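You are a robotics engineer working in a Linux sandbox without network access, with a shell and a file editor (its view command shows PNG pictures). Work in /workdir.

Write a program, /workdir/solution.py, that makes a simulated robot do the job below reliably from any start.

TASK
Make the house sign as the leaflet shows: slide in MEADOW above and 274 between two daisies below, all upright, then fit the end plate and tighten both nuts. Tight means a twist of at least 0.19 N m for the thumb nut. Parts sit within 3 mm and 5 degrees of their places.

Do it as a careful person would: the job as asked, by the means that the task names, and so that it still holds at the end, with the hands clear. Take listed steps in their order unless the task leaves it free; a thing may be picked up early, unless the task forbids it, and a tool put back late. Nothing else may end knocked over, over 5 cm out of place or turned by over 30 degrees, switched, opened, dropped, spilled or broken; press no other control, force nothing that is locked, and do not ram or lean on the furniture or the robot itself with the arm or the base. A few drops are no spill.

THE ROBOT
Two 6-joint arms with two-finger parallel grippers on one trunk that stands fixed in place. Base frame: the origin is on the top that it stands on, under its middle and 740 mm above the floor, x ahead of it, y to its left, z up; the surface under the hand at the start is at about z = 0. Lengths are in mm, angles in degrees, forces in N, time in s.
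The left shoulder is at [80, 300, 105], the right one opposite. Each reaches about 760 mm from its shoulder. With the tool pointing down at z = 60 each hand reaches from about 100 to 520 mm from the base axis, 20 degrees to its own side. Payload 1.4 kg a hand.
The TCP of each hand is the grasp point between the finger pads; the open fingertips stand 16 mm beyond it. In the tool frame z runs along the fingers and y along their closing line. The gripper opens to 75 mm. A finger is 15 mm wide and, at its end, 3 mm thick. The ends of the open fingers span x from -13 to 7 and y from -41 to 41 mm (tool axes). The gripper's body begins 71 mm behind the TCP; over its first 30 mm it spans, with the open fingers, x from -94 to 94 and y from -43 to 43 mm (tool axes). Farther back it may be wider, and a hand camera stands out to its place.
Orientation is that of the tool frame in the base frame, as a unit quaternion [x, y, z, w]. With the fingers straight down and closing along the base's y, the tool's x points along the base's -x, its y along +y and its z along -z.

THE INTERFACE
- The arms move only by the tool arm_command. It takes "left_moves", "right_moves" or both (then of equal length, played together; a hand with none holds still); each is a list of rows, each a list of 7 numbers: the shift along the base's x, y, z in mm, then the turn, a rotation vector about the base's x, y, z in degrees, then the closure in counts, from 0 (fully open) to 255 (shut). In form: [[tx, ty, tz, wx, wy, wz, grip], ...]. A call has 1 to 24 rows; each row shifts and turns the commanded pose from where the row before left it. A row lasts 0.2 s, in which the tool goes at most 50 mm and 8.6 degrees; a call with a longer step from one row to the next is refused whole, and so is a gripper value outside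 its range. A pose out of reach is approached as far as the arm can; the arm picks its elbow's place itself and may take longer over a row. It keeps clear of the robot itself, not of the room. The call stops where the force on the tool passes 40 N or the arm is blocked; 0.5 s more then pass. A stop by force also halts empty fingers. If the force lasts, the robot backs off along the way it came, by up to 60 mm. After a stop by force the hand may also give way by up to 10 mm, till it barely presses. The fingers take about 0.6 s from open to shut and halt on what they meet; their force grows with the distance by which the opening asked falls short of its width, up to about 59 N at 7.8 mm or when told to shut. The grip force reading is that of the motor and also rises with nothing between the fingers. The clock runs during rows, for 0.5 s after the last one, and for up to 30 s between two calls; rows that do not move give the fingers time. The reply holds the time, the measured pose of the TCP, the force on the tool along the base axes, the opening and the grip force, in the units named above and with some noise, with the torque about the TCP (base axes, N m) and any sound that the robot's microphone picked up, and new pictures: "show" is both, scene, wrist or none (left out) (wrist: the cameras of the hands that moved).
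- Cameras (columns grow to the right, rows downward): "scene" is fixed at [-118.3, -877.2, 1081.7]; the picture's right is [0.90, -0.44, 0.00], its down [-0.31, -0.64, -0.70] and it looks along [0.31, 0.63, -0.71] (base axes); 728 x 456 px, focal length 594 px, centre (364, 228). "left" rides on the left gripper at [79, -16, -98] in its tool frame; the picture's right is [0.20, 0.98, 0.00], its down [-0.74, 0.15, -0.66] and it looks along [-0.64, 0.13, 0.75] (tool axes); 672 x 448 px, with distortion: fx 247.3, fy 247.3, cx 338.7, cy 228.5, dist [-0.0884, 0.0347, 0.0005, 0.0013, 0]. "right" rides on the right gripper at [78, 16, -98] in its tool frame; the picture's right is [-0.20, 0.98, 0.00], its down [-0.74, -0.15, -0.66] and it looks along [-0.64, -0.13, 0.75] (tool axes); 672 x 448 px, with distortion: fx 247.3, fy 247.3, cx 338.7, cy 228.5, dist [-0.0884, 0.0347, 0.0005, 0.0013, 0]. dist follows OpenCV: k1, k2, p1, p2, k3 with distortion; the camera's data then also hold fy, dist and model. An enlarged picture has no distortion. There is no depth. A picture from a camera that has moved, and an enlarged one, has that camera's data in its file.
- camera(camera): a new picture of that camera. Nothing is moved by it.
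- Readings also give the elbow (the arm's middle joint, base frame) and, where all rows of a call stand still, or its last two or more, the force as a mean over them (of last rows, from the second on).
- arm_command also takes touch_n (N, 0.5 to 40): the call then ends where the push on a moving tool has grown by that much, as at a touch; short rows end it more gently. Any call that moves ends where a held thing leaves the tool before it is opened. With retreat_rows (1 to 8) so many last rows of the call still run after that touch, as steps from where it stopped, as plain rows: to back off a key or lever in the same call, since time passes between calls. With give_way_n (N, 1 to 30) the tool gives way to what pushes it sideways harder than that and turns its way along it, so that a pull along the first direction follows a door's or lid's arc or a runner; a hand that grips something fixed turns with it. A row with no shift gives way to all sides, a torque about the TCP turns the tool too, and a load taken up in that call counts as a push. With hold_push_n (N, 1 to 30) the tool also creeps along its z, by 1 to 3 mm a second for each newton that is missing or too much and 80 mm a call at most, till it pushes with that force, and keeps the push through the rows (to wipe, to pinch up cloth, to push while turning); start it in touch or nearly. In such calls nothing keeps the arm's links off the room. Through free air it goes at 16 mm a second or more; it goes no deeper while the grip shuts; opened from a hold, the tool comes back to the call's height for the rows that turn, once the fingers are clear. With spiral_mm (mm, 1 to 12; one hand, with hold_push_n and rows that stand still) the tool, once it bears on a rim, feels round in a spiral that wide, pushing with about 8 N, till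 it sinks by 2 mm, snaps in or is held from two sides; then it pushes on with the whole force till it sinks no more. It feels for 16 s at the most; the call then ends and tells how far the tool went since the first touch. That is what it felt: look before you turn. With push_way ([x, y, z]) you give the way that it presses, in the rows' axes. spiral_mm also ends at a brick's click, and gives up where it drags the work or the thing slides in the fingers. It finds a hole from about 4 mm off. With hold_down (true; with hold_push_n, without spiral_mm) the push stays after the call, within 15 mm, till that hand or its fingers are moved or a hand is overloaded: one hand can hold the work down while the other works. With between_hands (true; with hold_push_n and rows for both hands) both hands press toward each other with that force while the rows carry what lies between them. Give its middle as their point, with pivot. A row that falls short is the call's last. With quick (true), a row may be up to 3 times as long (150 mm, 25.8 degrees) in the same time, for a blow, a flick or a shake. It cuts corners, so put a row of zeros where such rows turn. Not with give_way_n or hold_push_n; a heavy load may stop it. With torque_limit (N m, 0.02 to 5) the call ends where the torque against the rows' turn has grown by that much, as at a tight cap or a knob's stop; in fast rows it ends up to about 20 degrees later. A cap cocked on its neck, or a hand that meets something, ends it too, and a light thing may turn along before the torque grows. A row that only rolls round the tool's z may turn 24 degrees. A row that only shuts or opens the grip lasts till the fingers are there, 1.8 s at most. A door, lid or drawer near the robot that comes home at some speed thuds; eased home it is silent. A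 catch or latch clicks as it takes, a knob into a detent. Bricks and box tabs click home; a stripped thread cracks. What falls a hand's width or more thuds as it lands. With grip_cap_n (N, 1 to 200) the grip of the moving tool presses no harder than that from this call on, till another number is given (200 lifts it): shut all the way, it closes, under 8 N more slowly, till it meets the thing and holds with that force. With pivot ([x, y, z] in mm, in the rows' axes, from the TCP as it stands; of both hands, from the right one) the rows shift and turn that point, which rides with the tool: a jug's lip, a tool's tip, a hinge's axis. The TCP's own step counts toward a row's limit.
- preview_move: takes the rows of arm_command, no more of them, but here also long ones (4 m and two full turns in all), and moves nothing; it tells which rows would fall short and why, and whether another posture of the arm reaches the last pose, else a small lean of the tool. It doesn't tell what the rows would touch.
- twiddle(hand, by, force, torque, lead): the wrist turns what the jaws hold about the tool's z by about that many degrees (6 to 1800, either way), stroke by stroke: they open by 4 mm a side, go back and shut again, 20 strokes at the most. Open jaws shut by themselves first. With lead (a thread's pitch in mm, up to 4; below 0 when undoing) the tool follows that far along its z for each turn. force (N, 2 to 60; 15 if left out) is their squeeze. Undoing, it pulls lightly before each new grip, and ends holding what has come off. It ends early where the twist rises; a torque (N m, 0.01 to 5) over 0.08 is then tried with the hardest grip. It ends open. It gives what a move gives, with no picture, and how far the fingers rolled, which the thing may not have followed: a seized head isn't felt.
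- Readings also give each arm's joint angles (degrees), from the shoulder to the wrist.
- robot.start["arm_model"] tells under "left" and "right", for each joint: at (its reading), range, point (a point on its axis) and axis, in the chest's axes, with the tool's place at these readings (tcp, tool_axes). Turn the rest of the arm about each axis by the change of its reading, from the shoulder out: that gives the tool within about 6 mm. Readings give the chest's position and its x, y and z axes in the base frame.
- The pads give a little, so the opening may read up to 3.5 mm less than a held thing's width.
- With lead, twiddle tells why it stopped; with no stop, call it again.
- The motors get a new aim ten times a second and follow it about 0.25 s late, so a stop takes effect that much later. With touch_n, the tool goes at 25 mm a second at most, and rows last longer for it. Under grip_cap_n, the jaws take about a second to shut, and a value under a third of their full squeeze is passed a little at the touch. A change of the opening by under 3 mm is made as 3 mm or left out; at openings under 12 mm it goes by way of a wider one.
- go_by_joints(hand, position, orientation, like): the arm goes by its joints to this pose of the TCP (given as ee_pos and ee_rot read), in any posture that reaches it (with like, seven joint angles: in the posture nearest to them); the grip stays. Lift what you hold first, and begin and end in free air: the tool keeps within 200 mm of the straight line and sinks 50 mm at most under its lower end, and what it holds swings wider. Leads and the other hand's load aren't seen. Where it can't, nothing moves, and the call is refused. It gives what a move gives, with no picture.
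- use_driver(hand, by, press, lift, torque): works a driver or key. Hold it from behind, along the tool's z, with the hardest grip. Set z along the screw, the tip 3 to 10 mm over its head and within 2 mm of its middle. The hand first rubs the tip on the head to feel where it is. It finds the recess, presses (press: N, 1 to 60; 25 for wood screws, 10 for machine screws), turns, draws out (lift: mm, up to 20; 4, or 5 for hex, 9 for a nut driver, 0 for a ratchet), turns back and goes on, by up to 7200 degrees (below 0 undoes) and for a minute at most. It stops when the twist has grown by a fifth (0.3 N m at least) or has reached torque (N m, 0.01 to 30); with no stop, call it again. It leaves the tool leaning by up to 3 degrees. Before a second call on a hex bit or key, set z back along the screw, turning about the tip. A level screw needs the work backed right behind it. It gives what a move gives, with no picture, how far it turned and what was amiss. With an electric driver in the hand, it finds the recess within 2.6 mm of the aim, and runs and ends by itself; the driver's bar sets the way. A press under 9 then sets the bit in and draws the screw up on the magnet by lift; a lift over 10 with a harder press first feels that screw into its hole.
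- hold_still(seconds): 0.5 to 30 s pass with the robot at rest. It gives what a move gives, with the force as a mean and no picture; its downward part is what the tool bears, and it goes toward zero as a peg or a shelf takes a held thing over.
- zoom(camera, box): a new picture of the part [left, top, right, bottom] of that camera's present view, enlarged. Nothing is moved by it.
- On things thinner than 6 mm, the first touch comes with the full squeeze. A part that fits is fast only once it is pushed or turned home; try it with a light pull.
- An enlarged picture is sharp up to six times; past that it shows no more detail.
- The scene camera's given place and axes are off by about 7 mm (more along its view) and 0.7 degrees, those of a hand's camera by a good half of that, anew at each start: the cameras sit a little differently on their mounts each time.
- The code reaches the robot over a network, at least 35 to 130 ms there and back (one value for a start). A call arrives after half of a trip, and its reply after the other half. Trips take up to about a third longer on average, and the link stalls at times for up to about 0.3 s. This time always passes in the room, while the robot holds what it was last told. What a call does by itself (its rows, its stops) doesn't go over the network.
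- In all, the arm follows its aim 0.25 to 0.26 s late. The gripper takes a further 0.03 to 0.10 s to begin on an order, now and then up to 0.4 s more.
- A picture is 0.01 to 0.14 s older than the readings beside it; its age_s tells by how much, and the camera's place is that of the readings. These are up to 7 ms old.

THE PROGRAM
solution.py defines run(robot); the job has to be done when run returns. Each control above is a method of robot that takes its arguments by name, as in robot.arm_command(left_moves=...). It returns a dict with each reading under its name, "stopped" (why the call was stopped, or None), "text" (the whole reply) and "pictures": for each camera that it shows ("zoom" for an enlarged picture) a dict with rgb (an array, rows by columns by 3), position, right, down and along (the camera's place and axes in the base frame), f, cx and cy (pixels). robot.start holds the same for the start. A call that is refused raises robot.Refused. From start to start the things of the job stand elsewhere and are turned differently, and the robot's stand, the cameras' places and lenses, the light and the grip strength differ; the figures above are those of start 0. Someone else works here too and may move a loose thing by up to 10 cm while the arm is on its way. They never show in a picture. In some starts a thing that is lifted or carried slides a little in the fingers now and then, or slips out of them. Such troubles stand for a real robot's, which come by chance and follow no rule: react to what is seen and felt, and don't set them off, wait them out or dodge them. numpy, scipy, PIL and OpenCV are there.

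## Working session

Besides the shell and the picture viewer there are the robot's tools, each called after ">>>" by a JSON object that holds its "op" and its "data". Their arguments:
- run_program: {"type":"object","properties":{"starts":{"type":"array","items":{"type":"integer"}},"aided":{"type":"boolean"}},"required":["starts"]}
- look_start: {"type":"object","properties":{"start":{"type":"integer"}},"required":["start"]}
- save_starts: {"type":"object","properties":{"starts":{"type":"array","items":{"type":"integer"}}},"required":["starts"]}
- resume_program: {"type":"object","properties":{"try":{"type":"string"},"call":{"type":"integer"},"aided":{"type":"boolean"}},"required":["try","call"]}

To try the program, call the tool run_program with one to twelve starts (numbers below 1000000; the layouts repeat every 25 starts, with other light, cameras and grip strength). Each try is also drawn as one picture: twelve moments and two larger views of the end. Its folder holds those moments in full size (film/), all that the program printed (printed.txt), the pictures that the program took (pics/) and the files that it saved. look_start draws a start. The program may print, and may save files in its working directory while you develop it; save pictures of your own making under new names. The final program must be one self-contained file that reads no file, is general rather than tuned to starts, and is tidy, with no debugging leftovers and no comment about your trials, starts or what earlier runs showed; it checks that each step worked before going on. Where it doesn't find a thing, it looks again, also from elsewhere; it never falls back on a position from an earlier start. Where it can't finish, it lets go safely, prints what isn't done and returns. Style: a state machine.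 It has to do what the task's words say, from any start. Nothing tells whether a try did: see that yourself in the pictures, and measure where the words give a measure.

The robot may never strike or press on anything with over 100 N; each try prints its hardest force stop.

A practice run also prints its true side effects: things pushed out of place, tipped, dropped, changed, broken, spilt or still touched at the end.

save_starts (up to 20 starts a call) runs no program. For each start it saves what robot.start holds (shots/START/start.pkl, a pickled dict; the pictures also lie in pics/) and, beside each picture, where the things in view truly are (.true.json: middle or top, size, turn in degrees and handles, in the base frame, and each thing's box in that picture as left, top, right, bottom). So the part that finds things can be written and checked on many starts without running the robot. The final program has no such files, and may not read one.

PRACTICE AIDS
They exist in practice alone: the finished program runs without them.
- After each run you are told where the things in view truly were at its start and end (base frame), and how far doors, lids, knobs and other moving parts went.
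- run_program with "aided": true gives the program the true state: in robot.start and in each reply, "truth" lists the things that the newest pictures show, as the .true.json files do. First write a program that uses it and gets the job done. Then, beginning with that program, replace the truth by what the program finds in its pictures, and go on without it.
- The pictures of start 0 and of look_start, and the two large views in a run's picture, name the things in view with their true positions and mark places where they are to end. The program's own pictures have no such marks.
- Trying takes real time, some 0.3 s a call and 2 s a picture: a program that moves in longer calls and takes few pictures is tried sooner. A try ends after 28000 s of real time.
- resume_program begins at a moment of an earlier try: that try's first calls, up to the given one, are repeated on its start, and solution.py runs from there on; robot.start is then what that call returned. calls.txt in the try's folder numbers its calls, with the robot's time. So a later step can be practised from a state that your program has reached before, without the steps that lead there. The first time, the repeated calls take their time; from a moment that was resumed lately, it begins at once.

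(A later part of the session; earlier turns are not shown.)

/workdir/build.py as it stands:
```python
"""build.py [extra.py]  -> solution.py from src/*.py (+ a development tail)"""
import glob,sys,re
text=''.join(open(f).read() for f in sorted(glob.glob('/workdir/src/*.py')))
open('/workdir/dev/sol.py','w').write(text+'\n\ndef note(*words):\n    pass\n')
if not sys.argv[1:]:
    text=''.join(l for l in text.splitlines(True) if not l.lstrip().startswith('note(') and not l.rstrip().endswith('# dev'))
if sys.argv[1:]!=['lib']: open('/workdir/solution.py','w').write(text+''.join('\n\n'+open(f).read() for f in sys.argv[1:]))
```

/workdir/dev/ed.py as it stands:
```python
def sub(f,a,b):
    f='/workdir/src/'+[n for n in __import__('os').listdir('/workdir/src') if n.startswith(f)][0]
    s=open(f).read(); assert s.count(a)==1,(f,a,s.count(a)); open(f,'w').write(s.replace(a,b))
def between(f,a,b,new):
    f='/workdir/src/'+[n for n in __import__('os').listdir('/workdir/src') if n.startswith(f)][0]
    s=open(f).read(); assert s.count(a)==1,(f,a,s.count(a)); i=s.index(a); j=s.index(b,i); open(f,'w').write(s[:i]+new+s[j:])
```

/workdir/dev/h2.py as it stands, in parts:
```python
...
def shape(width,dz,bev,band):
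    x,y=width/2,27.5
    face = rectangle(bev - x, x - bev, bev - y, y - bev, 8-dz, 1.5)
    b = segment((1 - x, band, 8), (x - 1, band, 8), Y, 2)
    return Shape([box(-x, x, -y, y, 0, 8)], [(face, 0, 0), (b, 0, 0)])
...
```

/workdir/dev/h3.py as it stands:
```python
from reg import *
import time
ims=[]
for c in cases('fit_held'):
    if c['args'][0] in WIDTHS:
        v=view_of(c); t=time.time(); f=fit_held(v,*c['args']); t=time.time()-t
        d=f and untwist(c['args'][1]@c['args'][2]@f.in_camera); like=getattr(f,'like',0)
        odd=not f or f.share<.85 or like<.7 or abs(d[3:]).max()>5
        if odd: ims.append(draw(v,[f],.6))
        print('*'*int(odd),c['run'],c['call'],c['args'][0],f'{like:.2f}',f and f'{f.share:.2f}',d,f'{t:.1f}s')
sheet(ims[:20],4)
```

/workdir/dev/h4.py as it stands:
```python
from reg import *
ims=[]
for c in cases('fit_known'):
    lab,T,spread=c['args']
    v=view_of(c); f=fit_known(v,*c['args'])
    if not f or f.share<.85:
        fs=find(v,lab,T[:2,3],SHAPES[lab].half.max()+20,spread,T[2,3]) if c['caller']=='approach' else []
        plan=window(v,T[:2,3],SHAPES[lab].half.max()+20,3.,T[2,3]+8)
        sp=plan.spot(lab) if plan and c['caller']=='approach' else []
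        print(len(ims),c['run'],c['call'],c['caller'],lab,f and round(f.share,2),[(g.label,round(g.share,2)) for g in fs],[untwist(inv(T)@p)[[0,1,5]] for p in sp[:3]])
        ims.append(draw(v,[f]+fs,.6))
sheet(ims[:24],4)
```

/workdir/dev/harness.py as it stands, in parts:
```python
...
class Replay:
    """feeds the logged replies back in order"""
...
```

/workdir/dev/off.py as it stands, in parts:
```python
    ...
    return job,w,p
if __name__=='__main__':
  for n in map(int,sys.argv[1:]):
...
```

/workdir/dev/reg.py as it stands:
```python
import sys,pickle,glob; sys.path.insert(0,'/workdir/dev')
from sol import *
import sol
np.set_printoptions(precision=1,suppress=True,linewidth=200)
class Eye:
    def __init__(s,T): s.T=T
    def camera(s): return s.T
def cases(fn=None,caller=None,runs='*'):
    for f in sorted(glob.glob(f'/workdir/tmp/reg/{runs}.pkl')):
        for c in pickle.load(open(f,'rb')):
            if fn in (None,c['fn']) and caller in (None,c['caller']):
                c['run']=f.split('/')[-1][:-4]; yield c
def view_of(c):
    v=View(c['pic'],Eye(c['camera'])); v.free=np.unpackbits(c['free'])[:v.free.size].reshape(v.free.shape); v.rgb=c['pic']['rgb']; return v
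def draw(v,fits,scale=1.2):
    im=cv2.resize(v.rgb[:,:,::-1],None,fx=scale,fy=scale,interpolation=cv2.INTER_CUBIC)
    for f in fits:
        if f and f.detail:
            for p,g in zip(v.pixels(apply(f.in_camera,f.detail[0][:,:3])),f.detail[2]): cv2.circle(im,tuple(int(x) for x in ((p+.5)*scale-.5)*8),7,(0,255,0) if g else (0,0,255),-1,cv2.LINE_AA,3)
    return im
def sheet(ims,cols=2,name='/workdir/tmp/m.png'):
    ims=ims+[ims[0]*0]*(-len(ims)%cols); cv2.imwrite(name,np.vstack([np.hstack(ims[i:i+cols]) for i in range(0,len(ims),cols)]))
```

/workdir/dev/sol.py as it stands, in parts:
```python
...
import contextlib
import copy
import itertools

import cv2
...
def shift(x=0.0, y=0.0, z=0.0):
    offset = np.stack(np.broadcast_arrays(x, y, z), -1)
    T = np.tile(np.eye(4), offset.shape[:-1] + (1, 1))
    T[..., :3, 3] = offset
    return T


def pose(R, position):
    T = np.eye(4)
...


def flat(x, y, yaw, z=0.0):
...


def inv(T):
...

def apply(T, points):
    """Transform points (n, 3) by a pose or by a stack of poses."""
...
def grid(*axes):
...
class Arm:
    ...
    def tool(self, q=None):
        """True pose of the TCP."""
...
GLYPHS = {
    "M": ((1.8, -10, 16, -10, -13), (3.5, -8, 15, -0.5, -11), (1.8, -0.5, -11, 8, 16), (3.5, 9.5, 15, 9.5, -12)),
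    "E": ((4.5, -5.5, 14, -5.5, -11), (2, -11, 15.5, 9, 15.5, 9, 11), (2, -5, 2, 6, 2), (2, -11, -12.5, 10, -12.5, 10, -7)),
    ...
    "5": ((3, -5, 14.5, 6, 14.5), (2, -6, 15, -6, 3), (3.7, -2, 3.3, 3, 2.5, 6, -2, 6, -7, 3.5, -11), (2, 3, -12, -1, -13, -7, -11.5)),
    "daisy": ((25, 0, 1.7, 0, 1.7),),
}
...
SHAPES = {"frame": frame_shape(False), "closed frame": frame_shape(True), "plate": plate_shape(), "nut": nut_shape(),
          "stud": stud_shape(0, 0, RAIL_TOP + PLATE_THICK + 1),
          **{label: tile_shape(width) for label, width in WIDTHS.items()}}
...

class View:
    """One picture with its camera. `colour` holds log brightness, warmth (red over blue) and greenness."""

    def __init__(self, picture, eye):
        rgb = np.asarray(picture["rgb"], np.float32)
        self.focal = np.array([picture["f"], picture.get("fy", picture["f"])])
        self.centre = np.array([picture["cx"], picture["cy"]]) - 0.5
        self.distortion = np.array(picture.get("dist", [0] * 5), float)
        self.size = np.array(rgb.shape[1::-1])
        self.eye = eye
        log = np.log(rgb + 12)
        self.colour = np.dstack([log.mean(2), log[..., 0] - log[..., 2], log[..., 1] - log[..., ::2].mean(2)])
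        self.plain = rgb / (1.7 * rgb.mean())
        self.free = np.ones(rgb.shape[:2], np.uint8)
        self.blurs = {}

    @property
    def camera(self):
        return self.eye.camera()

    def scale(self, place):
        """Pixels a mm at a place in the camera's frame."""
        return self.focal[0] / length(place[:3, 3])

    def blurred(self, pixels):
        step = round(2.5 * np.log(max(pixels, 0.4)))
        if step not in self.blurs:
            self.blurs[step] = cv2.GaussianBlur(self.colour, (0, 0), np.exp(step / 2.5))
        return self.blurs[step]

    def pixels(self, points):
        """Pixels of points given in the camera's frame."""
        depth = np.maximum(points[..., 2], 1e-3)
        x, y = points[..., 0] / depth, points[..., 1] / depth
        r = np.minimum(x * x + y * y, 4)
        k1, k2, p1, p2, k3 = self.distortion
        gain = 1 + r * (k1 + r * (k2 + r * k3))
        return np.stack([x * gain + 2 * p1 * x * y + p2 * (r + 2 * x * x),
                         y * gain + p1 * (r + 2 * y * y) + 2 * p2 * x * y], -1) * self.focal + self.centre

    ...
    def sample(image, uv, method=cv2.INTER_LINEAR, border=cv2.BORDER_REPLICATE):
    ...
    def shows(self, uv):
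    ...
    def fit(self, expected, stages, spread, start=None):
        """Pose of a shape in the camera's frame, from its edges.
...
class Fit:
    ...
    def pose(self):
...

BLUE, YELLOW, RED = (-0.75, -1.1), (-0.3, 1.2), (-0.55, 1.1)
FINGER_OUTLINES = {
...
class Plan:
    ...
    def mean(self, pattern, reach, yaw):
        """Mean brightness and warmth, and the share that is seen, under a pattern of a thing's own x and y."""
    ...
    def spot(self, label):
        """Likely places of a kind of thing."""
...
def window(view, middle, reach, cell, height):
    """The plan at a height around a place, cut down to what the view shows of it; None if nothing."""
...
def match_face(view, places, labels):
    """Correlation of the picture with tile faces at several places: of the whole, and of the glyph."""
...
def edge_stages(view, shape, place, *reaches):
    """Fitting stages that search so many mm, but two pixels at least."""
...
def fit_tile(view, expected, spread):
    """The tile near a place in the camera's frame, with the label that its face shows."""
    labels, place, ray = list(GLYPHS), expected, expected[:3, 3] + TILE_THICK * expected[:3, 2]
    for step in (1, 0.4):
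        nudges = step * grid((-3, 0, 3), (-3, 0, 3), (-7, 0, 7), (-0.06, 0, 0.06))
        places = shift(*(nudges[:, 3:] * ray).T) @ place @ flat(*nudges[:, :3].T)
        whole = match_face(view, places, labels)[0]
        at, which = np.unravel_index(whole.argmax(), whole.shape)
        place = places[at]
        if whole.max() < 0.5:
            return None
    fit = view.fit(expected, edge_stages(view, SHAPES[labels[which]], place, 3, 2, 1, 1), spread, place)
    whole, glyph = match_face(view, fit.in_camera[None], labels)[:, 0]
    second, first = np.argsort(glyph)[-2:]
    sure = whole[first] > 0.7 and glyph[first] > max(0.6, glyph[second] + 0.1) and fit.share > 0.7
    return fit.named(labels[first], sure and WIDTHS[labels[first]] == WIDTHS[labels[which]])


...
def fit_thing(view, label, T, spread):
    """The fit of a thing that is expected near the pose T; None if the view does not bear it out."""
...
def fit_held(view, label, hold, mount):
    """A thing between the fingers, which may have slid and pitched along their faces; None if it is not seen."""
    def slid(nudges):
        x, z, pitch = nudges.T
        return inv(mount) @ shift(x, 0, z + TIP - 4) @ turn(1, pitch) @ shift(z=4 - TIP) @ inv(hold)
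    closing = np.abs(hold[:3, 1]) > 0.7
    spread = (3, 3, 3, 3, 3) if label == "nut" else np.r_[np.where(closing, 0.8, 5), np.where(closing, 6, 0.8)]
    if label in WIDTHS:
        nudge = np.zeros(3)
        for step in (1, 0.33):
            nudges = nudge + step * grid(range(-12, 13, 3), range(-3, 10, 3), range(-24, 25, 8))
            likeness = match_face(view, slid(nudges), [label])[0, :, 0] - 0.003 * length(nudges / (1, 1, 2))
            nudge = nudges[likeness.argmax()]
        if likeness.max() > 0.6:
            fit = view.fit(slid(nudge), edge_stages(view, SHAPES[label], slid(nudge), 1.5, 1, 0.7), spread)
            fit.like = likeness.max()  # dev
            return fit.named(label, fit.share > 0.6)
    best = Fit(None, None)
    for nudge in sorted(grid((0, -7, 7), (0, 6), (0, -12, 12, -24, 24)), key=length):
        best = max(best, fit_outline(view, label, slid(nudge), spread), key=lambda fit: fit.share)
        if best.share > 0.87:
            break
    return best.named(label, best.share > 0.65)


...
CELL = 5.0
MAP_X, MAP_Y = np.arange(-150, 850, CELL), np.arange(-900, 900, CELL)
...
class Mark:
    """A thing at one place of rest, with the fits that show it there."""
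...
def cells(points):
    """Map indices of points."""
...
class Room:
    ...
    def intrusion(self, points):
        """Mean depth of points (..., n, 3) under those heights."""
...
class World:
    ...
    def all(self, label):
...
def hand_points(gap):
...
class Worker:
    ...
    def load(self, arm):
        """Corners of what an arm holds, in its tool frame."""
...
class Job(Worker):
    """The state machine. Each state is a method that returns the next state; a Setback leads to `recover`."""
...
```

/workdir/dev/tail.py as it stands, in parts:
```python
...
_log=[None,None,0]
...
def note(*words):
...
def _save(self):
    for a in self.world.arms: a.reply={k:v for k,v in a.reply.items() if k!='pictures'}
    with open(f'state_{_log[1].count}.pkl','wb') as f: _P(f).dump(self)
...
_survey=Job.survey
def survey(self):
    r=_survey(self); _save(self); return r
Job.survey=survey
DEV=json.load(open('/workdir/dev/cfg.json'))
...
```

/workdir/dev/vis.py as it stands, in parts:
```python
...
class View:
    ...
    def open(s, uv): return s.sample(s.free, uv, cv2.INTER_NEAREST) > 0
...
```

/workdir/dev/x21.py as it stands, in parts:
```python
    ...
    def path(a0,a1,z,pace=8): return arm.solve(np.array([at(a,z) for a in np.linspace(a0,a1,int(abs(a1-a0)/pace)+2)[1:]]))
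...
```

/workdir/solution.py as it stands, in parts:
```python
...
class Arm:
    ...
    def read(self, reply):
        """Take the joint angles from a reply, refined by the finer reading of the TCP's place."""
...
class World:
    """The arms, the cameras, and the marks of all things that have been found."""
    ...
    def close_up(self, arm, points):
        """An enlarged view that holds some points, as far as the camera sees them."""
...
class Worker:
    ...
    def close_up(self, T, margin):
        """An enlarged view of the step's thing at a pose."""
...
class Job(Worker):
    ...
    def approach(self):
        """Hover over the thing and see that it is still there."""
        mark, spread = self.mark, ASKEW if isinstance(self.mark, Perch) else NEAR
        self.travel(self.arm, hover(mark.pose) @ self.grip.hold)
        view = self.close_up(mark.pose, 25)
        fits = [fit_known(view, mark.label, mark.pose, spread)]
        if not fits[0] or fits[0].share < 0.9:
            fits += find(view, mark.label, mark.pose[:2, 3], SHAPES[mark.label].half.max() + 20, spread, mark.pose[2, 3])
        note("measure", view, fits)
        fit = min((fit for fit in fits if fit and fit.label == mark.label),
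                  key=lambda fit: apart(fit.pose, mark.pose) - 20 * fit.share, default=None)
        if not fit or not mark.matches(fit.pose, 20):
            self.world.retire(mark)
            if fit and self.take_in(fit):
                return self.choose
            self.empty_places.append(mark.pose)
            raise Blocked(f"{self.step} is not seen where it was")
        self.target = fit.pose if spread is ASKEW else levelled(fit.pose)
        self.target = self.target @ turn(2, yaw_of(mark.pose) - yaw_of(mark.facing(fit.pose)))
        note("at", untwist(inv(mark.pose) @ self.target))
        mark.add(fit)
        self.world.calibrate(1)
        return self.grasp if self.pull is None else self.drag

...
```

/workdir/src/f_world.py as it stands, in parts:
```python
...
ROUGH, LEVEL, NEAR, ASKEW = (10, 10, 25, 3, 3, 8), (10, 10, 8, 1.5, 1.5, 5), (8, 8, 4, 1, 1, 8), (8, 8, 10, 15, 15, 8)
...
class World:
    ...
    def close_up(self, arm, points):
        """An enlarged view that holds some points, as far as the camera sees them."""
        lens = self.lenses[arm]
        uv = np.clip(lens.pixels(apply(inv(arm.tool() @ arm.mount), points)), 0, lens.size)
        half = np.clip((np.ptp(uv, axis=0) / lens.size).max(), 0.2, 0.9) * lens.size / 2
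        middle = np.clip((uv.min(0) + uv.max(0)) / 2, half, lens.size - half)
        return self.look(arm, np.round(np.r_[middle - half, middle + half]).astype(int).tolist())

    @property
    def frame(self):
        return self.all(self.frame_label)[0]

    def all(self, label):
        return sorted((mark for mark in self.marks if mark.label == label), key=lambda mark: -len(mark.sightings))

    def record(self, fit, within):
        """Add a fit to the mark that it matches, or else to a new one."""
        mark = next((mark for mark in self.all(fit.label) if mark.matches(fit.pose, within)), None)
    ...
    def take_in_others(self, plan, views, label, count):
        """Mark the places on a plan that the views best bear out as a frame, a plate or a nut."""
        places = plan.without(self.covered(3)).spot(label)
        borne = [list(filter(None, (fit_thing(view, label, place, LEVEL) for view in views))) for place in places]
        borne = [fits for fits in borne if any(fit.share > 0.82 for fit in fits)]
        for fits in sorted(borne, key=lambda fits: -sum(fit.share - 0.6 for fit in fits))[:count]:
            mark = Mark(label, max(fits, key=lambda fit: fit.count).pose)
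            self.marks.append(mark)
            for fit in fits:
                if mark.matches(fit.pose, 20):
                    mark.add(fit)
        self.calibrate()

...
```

View /workdir/tmp/m.png

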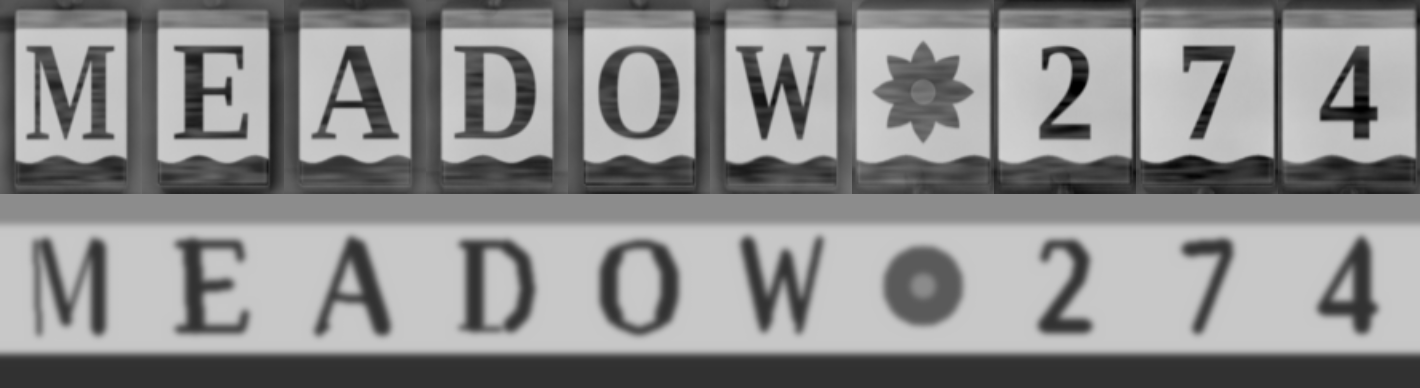

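```bash
cd /workdir/dev && python - <<'E'
from ed import *
between('c','    "M": ((1.8,','    "daisy": ((25','''    "M": ((1.5, -11, 15.5, -10, -13.5), (3.5, -8, 15, -1.5, -9.5), (1.5, -1.5, -9.5, 7, 16), (4.5, 8.5, 14, 8.5, -12)),
    "E": ((5.5, -6, 14, -6, -11), (2, -11, 14.5, 8, 14.5, 8.5, 10), (2.5, -5, 1.5, 5, 1.5), (2, -11, -12, 9, -12, 10, -7)),
    "A": ((2, -9, -11, -11.5, -13, -1, 16), (5.5, 0.5, 13.5, 8.5, -11.5), (2, -6, -2, 5, -3)),
    "D": ((5.5, -7, 13, -7, -10.5), (2, -11, 14.5, 1, 14.5), (4, 3, 14, 8, 10, 9.5, 0.5, 8, -7, 4, -11), (1.5, -11, -12, 1, -12)),
    "O": ((5, -7.5, 11, -9.5, 7, -9.5, -4, -7.5, -8), (5, 6.5, 12, 9.5, 6, 9.5, -2, 7.5, -8),
          (2, -7, 13, -1, 14.5, 3, 14.5, 7, 13), (2, -7, -10, -1, -12.7, 1, -12.7, 7, -10)),
    "W": ((4.5, -10.5, 15, -5, -9.5), (1.8, -5.5, -12, 1.5, 12), (3.5, 1.5, 11, 5.5, -9), (1.8, 5.5, -12.5, 12, 16)),
    "2": ((2, -6.5, 10, -5, 14.5, 2, 14.5), (4.5, 2, 14, 5.3, 10, 4, 3.5, -6.5, -11), (4.5, -6, -11, 6.5, -11)),
    "7": ((4.5, -6, 13, 6, 14), (3.2, 6.5, 12, -3, -12)),
    "4": ((5.5, 4, 13, 4, -11), (2, 4, 16, -8.5, -5), (4, -8, -5.5, 7, -5.5)),
    "5": ((4, -5, 13.5, 6, 13.5), (2, -6, 14.5, -6, 3), (4.3, -2, 3.3, 3, 2.5, 5.5, -2, 5.5, -7, 3.5, -10.5), (2, 3, -12, -7, -11.5)),
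''')
sub('e','BLUE, YELLOW, RED = (-0.75, -1.1), (-0.3, 1.2), (-0.55, 1.1)','BLUE, YELLOW, RED = (-0.9, -1.05), (-0.45, 1.2), (-0.65, 1.0)')
between('e','    for step in (1, 0.4):\n        nudges = step * grid((-3, 0, 3)','    fit = view.fit(expected, edge_stages(view, SHAPES[labels[which]]','''    for step, least in ((1.5, 0.4), (1, 0.5), (0.4, 0.55)):
        nudges = step * grid((-3, 0, 3), (-3, 0, 3), (-7, 0, 7), (-0.045, 0, 0.045))
        places = shift(*(nudges[:, 3:] * ray).T) @ place @ flat(*nudges[:, :3].T)
        whole = match_face(view, places, labels)[0]
        at, which = np.unravel_index(whole.argmax(), whole.shape)
        place = places[at]
        if whole.max() < least:
            return None
''')
sub('e','edge_stages(view, SHAPES[labels[which]], place, 3, 2, 1, 1)','edge_stages(view, SHAPES[labels[which]], place, 2, 1.5, 1, 1)')
E
cd .. && python build.py lib && python dev/h3.py | grep '^\*'; python dev/h4.py
```

```text
* 024_start0 71 M 0.76 0.80 [ 0.3  0.8 -1.3 -4.  -0.1  0.1] 0.1s
* 024_start12 87 E 0.62 0.85 [ 1.3  0.1  1.6 -0.   9.2  0. ] 0.1s
* 024_start12 104 E 0.83 0.83 [-0.3  1.5 -0.6 -3.1 -0.  -0. ] 0.1s
* 024_start12 108 E 0.75 0.73 [ 0.3 -2.2 -6.3 14.   0.1 -0.3] 0.1s
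* 024_start12 271 A 0.85 1.00 [ 0.2  2.  -5.3 12.4  0.3 -0.2] 0.1s
* 024_start12 288 A 0.86 0.99 [-0.2  3.  -4.1 13.7 -0.1 -0.3] 0.1s
* 024_start12 305 A 0.86 1.00 [ 0.3  2.1 -8.3 23.4  0.1 -0.2] 0.1s
* 024_start12 427 O 0.80 0.73 [ 0.2 -2.3 -8.3 17.3  0.2 -0.4] 0.1s
* 024_start5 124 E 0.66 0.96 [ 0.6 -1.5 -2.3 -0.4  0.1  0.2] 0.1s
0 022_start0 767 approach plate 0.72 [('plate', np.float64(0.82))] [array([-3.4, -4.5,  0.2]), array([ 70.6, -10.2, 174.6]), array([46.9, 49.7, 95. ])]
1 022_start0 773 approach plate 0.78 [('plate', np.float64(0.95))] [array([-4.1,  2.6,  1.3]), array([  0.9,  50.7, 106. ]), array([-81. ,   6.4, 170.7])]
2 022_start18 283 approach W None [] []
3 022_start18 386 inspect 2 0.77 [] []
4 022_start18 431 inspect 7 0.78 [] []
5 022_start18 473 approach daisy None [] []
6 022_start2 527 inspect nut None [] []
7 022_start2 530 inspect nut None [] []
8 024_start0 95 approach E None [] [array([ 33.,  -6., 162.]), array([26.9, 41.1, 42. ])]
9 024_start12 156 approach A None [] []
10 024_start12 199 approach A None [('A', np.float64(1.0))] [array([-2.2, 15.4,  2.3]), array([  15.6,  -28.6, -162.7])]
11 024_start12 216 approach A None [] [array([-22.7, -19.8,  16.6])]
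12 024_start12 242 approach A None [] [array([-22.6, -19.9,  16.9])]
13 024_start12 392 approach O None [('O', np.float64(1.0))] [array([  4.9,  27.3, -16.1]), array([-30.7,  11.1,  73.9]), array([-12.1, -16.4, 163.9])]
14 024_start12 578 approach 7 None [] []
15 024_start5 388 inspect 2 0.77 [] []
16 024_start5 508 inspect daisy 0.82 [] []
17 024_start5 624 approach nut 0.83 [('nut', np.float64(0.84))] [array([ -2.3,  -0.5, -96.1])]
```

```bash
cd /workdir && cat > dev/h6.py <<'E'
from reg import *
for c in cases('fit_known',runs='024_start12'):
    if c['call'] not in (216,242): continue
    lab,T,spread=c['args']; v=view_of(c)
    plan=window(v,T[:2,3],47.5,3.,8); p=plan.spot(lab)[0]
    print(v.camera[:3,3],T[:3,3],v.free.mean())
    nudges=grid(range(-12,13,2),range(-20,21,2),range(-20,21,5))
    m=match_face(v,inv(v.camera)@p@flat(*nudges.T),['A'])[0,:,0]; print(nudges[m.argmax()],m.max(), m[(nudges==0).all(1)])
    f=fit_tile(v,inv(v.camera)@p@flat(*nudges[m.argmax()]),spread); print(f and (f.share,f.pose[:3,3]))
E
python dev/h6.py
```

```text
[ 461.4 -144.1  112.5] [ 593.1 -131.8    0. ] 0.9879424426020408
[ 12.  -2. -15.] 0.78294647 [0.5]
(np.float64(1.0), array([ 610.1, -135.4,    1.9]))
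[ 402.6 -108.3  121.2] [533.8 -97.4   0. ] 0.9984122555272109
[ 12.  -2. -15.] 0.6646622 [0.4]
(np.float64(0.9923076923076923), array([554.2, -99.5,  -0.7]))
```

```bash
cd /workdir/dev && python - <<'E'
from ed import *
sub('e','''            fit = view.fit(slid(nudge), edge_stages(view, SHAPES[label], slid(nudge), 1.5, 1, 0.7), spread)
''','''            stages = edge_stages(view, SHAPES[label], slid(nudge), 1.5, 1, 0.7)
            fit = max((view.fit(slid(nudge), stages, spread, slid(nudge + x * X)) for x in (0, -1.5, 1.5)), key=lambda fit: fit.share)
''')
sub('i','SHAPES[mark.label].half.max() + 20, spread','SHAPES[mark.label].half.max() + 45, spread')
sub('i','view = self.close_up(mark.pose, 25)','view = self.close_up(mark.pose, 30)')
E
cd .. && python build.py lib && python dev/h3.py | grep '^\*'; cat > dev/rm.py <<'E'
"""replay the survey of runs with the present code up to the last draw_map; keep its views"""
import sys,os,pickle; sys.path.insert(0,'/workdir/dev')
import numpy as np, harness, types
run=sys.argv[1]; os.makedirs('/tmp/rp',exist_ok=True); os.chdir('/tmp/rp')
m=types.ModuleType('rp'); sys.modules['rp']=m; exec(open(f'/workdir/runs/{run}/solution.py').read(),m.__dict__)
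m.DEV={}; m._save=lambda s:None; m.note=lambda *a:None; R=harness.Replay(run)
dm=m.World.draw_map
def draw_map(self,views,labels):
    dm(self,views,labels)
    if len(labels)>1:
        out=dict(views=[dict(pic=dict(rgb=v.rgb,f=v.focal[0],fy=v.focal[1],cx=v.centre[0]+.5,cy=v.centre[1]+.5,dist=v.distortion),free=np.packbits(v.free),camera=v.camera,scene=v.eye is self.scene) for v in views],
                 marks=[(k.label,k.pose) for k in self.marks],errors=[a.error for a in self.arms],mounts=[a.mount for a in self.arms],start={k:v for k,v in R.start.items()},heights=self.room.heights)
        os.makedirs('/workdir/tmp/room',exist_ok=True); pickle.dump(out,open(f'/workdir/tmp/room/{run}.pkl','wb')); raise SystemExit('saved '+run)
m.World.draw_map=draw_map
m.run(R)
E
(python dev/rm.py 024_start12; python dev/rm.py 022_start18; python dev/rm.py 022_start2) & (python dev/rm.py 024_start5; python dev/rm.py 024_start0); wait; ls runs
```

```text
* 024_start12 87 E 0.62 0.85 [ 1.3  0.1  1.6 -0.   9.2  0. ] 0.1s
* 024_start12 108 E 0.75 0.99 [ 0.3 -2.7 -7.1 16.3  0.1 -0.2] 0.1s
* 024_start12 271 A 0.85 1.00 [ 0.2  2.  -5.3 12.4  0.3 -0.2] 0.1s
* 024_start12 288 A 0.86 0.99 [-0.2  3.  -4.1 13.7 -0.1 -0.3] 0.1s
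* 024_start12 305 A 0.86 1.00 [ 0.3  2.1 -8.3 23.4  0.1 -0.2] 0.1s
* 024_start12 427 O 0.80 0.99 [ 0.2 -2.8 -9.3 19.7  0.1 -0.4] 0.1s
* 024_start5 124 E 0.66 0.96 [ 0.6 -1.5 -2.3 -0.4  0.1  0.2] 0.1s
003_start12
004_start13
005_start13
006_start13
007_start17
007_start42
008_start17
009_start17
010_start13
010_start19
011_start13
012_start0
012_start1
012_start10
012_start12
013_start0
013_start12
013_start20
013_start37
013_start4
013_start7
014_start13
015_start18
016_start18
017_start18
018_start18
019_start18
020_start18
021_start18
022_start0
022_start18
022_start2
022_start5
023_start0
023_start5
024_start0
024_start12
024_start5
025_start12saved 024_start12
saved 024_start5
saved 022_start18
saved 024_start0
saved 022_start2
```

```bash
cd /workdir && cat > dev/rv.py <<'E'
from reg import *
class R:
    Refused=Exception
    def __init__(s,start): s.start=start
def load_room(run):
    d=pickle.load(open(f'/workdir/tmp/room/{run}.pkl','rb')); job=Job(R(d['start'])); w=job.world
    for a,e,m in zip(w.arms,d['errors'],d['mounts']): a.error,a.mount=e,m
    w.marks=[Mark(l,T) for l,T in d['marks']]
    views=[]
    for c in d['views']:
        v=view_of(c); v.scene=c['scene']; views.append(v)
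    return job,w,views,d
def picture(w,views,extra=None):
    tot=np.zeros((len(MAP_X),len(MAP_Y),3)); n=np.zeros(tot.shape[:2])
    for v in views:
        uv=v.pixels(P:=apply(inv(v.camera),np.dstack([*np.meshgrid(MAP_X,MAP_Y,indexing='ij'),0*n])))
        slant=np.hypot(MAP_X[:,None]-v.camera[0,3],MAP_Y-v.camera[1,3])/v.camera[2,3]
        k=v.shows(uv)*(P[...,2]>10)*(slant<2.4)*(1+slant**2)**-1.5; tot+=k[...,None]*v.sample(v.rgb,uv); n+=k
    im=(tot/np.maximum(n,1e-6)[...,None]).astype(np.uint8)[:,:,::-1]; S=2.6
    im=cv2.resize(im,None,fx=S,fy=S,interpolation=cv2.INTER_LINEAR)
    H=cv2.resize(w.room.heights.astype(np.float32),None,fx=S,fy=S)
    for lv,col in ((5,(0,255,0)),(60,(0,255,255)),(150,(0,128,255)),(260,(0,0,255))):
        cv2.drawContours(im,cv2.findContours(np.uint8(H>lv),cv2.RETR_LIST,cv2.CHAIN_APPROX_NONE)[0],-1,col,1)
    px=lambda p:np.int32(np.c_[(p[:,1]-MAP_Y[0])/CELL+.5,(p[:,0]-MAP_X[0])/CELL+.5]*S)
    for m in w.marks: cv2.polylines(im,[px(apply(m.pose,np.array([(1,1,0),(1,-1,0),(-1,-1,0),(-1,1,0)])*(*SHAPES[m.label].half,0)))],True,(255,0,255),1)
    for p in extra or []: cv2.polylines(im,[px(p)],True,(255,255,0),1)
    return np.ascontiguousarray(im[::-1,::-1])
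if __name__=='__main__':
    ims=[]
    for run in sys.argv[1:]:
        job,w,views,d=load_room(run); w.draw_map(views,())
        ims.append(picture(w,views,[apply(flat(433,-348,179),[(210,96,0),(-210,96,0),(-210,-96,0),(210,-96,0)])] if run.endswith('t12') else None)); cv2.putText(ims[-1],run,(5,20),0,.6,(255,255,255))
    sheet(ims,2)
E
cd dev && python rv.py 024_start12 024_start5 024_start0 022_start18
```

```text
(no output)
```

View /workdir/tmp/m.png

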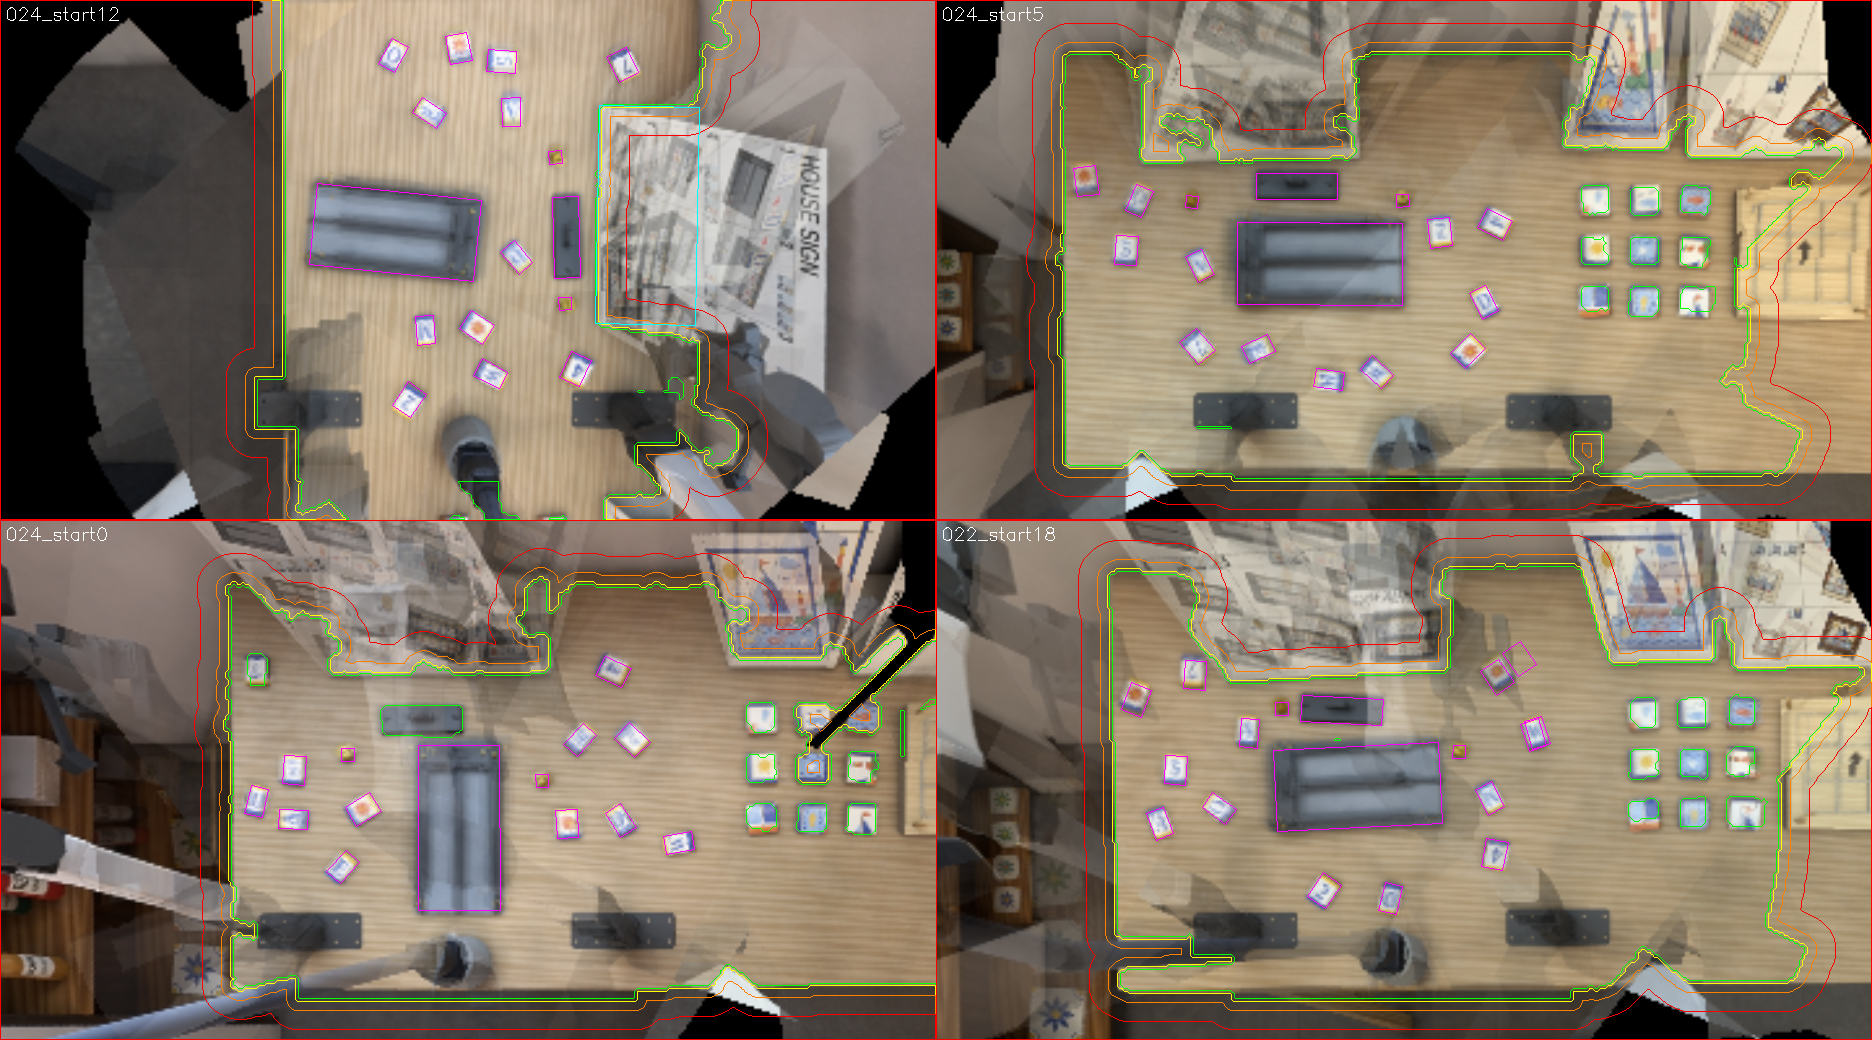

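```bash
cd /workdir/dev && cat > h7.py <<'E'
from rv import *
import harness
job,w,views,d=load_room('024_start12'); w.draw_map(views,())
start,calls=harness.load('024_start12'); a=w.arms[1]
for i in range(574,700):
    n,k,r=calls[i]
    if n=='arm_command' and 'right_moves' in k and not isinstance(r,tuple):
        a.read(r); T=a.tool(); P=apply(T,hand_points(75))
        print(i,r['time_s'],len(k['right_moves']),a.q.round(),T[:3,3].round(),r['right_wrist_force'],'mean %.0f max %.0f'%(w.room.intrusion(P),(w.room.heights[cells(P)]-P[:,2]).max()),(r['stopped'] or '')[:40])
E
python h7.py | head -40
```

```text
576 819.6 14 [  6.  62.  30.  48.   5. -84.] [ 703. -291.  104.] [-0.4, 5.2, 6.2] mean 5 max 76 
578 824.3 19 [12. 34. 80. 40. 24. 38.] [ 546. -240.   62.] [1.6, 0.5, -0.1] mean 19 max 119 
584 827.8 7 [20. 31. 84. 32. 12. 19.] [ 533. -144.   65.] [0.5, 1.0, -0.7] mean 0 max -48 
590 831.4 8 [18. 23. 85. 58. -5. -8.] [ 431. -169.   93.] [1.1, 0.8, 0.6] mean 0 max -32 
596 835.6 7 [26. 41. 67. 36. -4.  0.] [545. -44.  68.] [-2.7, -2.1, -0.4] mean 0 max -51 
602 840.0 11 [10.  4. 78. 86.  0. -0.] [ 336. -250.  221.] [1.5, 0.2, 1.0] mean 0 max 11 
610 851.9 6 [28. 20. 85. 80. -1.  1.] [ 325. -148.  110.] [1.2, 0.6, 1.0] mean 0 max -94 
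616 856.5 6 [10.  5. 78. 86.  0. -0.] [ 336. -250.  219.] [-1.8, -0.5, -1.5] mean 1 max 12 
636 879.9 9 [  2. -22. 123.  73.  -1.  32.] [ 221. -268.  128.] [3.6, 7.1, 13.9] mean 2 max 61 
642 883.7 7 [-10. -22. 117.  81. -15.  16.] [ 212. -279.  158.] [-3.5, 4.0, 6.2] mean 2 max 72 stopped in row 5 (right hand): the force
643 884.5 1 [-10. -22. 117.  79. -11.  17.] [ 216. -289.  156.] [-1.2, 2.0, 3.7] mean 2 max 76 
645 888.0 12 [ 9. 24. 87. 48. 18. 35.] [ 491. -260.   90.] [1.9, 1.0, 1.2] mean 32 max 146 stopped in row 10 (right hand): the forc
647 890.9 7 [20. 31. 85. 32. 12. 20.] [ 531. -143.   65.] [-2.0, -1.1, -0.5] mean 0 max -48 
653 894.5 8 [17. 22. 85. 57. -5. -8.] [ 433. -169.   94.] [1.2, 0.7, 1.3] mean 0 max -32 
659 898.7 7 [26. 41. 67. 36. -4.  0.] [544. -44.  67.] [0.2, 0.5, 1.1] mean 0 max -50 
665 903.1 11 [10.  5. 78. 86.  0.  0.] [ 337. -248.  217.] [1.9, -0.1, 1.4] mean 0 max 11 
673 915.0 6 [27. 20. 85. 79. -2.  1.] [ 324. -150.  108.] [-0.3, 0.1, 0.0] mean 0 max -92 
679 919.4 6 [10.  5. 78. 86.  0.  0.] [ 336. -251.  218.] [-1.1, 0.0, -0.6] mean 1 max 14 
699 943.2 9 [  2. -22. 122.  74.  -1.  32.] [ 220. -268.  128.] [2.7, 8.5, 15.1] mean 2 max 61 
```

```bash
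cd /workdir/dev && cat > h7.py <<'E'
from rv import *
import harness
for run in sys.argv[1:]:
    job,w,views,d=load_room(run); w.draw_map(views,())
    start,calls=harness.load(run); out=[]
    for i,(n,k,r) in enumerate(calls):
        if n=='arm_command' and not isinstance(r,tuple):
            a=w.arms['right_moves' in k]; a.read(r); T=a.tool(); P=apply(T,hand_points(a.gap)); m=(w.room.heights[cells(P)]-np.maximum(P[:,2],0))
            if m.max()>12: out.append(f'{i}{a.name[0]}:{m.max():.0f}@{P[m.argmax()].round().astype(int).tolist()}')
    print(run,len(out),out[:30] if '12' not in run else out[:8]); del calls,views
E
python h7.py 024_start5 024_start0 022_start18 022_start2 024_start12
```

```text
024_start5 11 ['247l:21@[545, 468, 99]', '249l:29@[545, 468, 91]', '250l:29@[545, 468, 91]', '484l:28@[458, 663, 107]', '486l:42@[457, 654, 63]', '487l:38@[459, 653, 67]', '488l:34@[459, 655, 71]', '489l:36@[460, 655, 69]', '490l:35@[459, 655, 70]', '491l:54@[459, 655, 51]', '492l:17@[507, 659, 103]']
024_start0 2 ['44l:135@[314, 571, 300]', '527l:13@[479, 497, 185]']
022_start18 5 ['474l:54@[401, 583, 126]', '476l:93@[403, 583, 87]', '477l:109@[403, 583, 71]', '478l:94@[403, 582, 71]', '479l:41@[403, 582, 124]']
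022_start2 1 ['183r:19@[576, -57, 86]']
024_start12 80 ['43l:24@[357, 413, 261]', '44r:13@[332, -308, 257]', '145l:18@[371, 421, 282]', '168l:19@[371, 422, 281]', '187r:14@[331, -308, 256]', '194l:35@[370, 423, 280]', '195r:105@[538, -279, 60]', '206r:69@[593, -289, 126]']
```

```bash
cd /workdir && cp -r src tmp/src_v3 && cd dev && python - <<'E'
from ed import *
sub('a','import copy\n','import copy\nimport functools\n')
between('d','class View:','    @property\n    def camera','''class View:
    """One picture with its camera; `free` marks the pixels that are not masked."""

    def __init__(self, picture, eye):
        self.rgb, self.eye = np.asarray(picture["rgb"]), eye
        self.focal = np.array([picture["f"], picture.get("fy", picture["f"])])
        self.centre = np.array([picture["cx"], picture["cy"]]) - 0.5
        self.distortion = np.array(picture.get("dist", [0] * 5), float)
        self.size = np.array(self.rgb.shape[1::-1])
        self.free = np.ones(self.rgb.shape[:2], np.uint8)

    @property
    @functools.lru_cache(maxsize=3)
    def plain(self):
        return np.float32(self.rgb) / np.float32(1.7 * self.rgb.mean())

    @property
    @functools.lru_cache(maxsize=3)
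    def colour(self):
        """Log brightness, warmth (red over blue) and greenness."""
        return cv2.transform(np.log(np.float32(self.rgb) + 12), np.array([[2, 2, 2], [6, 0, -6], [-3, 6, -3]]) / 6)

    @functools.lru_cache(maxsize=8)
    def smoothed(self, level):
        return cv2.GaussianBlur(self.colour, (0, 0), np.exp(level / 2.5))

''')
between('d','    def blurred(self, pixels):','    def pixels(self','''    def blurred(self, pixels):
        return self.smoothed(round(2.5 * np.log(max(pixels, 0.4))))

''')
sub('f','''        borne = [list(filter(None, (fit_thing(view, label, place, LEVEL) for view in views))) for place in places]
        borne = [fits for fits in borne if any(fit.share > 0.82 for fit in fits)]
''','''        table = [[fit_thing(view, label, place, LEVEL) for place in places] for view in views]
        borne = [list(filter(None, fits)) for fits in zip(*table) if any(fit and fit.share > 0.82 for fit in fits)]
''')
E
sed -i '/^_vinit=/d;/^def _vi(/d;/^View.__init__=_vi/d' tail.py; cd ..; sed -n '/^def mosaic/,/^# How far/p' src/f_world.py | head -5; cat build.py
```

```text
def mosaic(views, bare):
    """The table from above with colours counted from those of the `bare` cells, and where it is wood."""
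    looks, wood = np.zeros((2, *bare.shape), np.float32)
    total = np.zeros((*bare.shape, 3), np.float32)
    for view in views:
"""build.py [extra.py]  -> solution.py from src/*.py (+ a development tail)"""
import glob,sys,re
text=''.join(open(f).read() for f in sorted(glob.glob('/workdir/src/*.py')))
open('/workdir/dev/sol.py','w').write(text+'\n\ndef note(*words):\n    pass\n')
if not sys.argv[1:]:
    text=''.join(l for l in text.splitlines(True) if not l.lstrip().startswith('note(') and not l.rstrip().endswith('# dev'))
if sys.argv[1:]!=['lib']: open('/workdir/solution.py','w').write(text+''.join('\n\n'+open(f).read() for f in sys.argv[1:]))
```

```bash
cd /workdir && python - <<'E'
s=open('dev/tail.py').read()
s=s.replace('''    r=_survey(self); _save(self); return r
''','''    r=_survey(self); _save(self); note('rss',resource.getrusage(resource.RUSAGE_SELF).ru_maxrss//1024)
    return None if DEV.get('survey') else r
import resource
_dm=World.draw_map
def draw_map(self,views,labels):
    _dm(self,views,labels)
    if len(labels)>1 and type(_log[1]).__name__=='Tap':
        out=dict(views=[dict(pic=dict(rgb=v.rgb,f=v.focal[0],fy=v.focal[1],cx=v.centre[0]+.5,cy=v.centre[1]+.5,dist=v.distortion),free=np.packbits(v.free),camera=v.camera,scene=v.eye is self.scene) for v in views],
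                 marks=[(k.label,k.pose) for k in self.marks],counts=[len(k.sightings) for k in self.marks],errors=[a.error for a in self.arms],mounts=[a.mount for a in self.arms],start=dict(_log[1].start))
        pickle.dump(out,open('/workdir/tmp/room/'+os.path.basename(os.getcwd())+'.pkl','wb'))
World.draw_map=draw_map
''')
s=s.replace("    for a in self.world.arms: a.reply=","    for a in self.world.arms: a.reply=")
open('dev/tail.py','w').write(s)
E
echo '{"survey":true}' > dev/cfg.json; python build.py dev/tail.py
```

```text
(no output)
```

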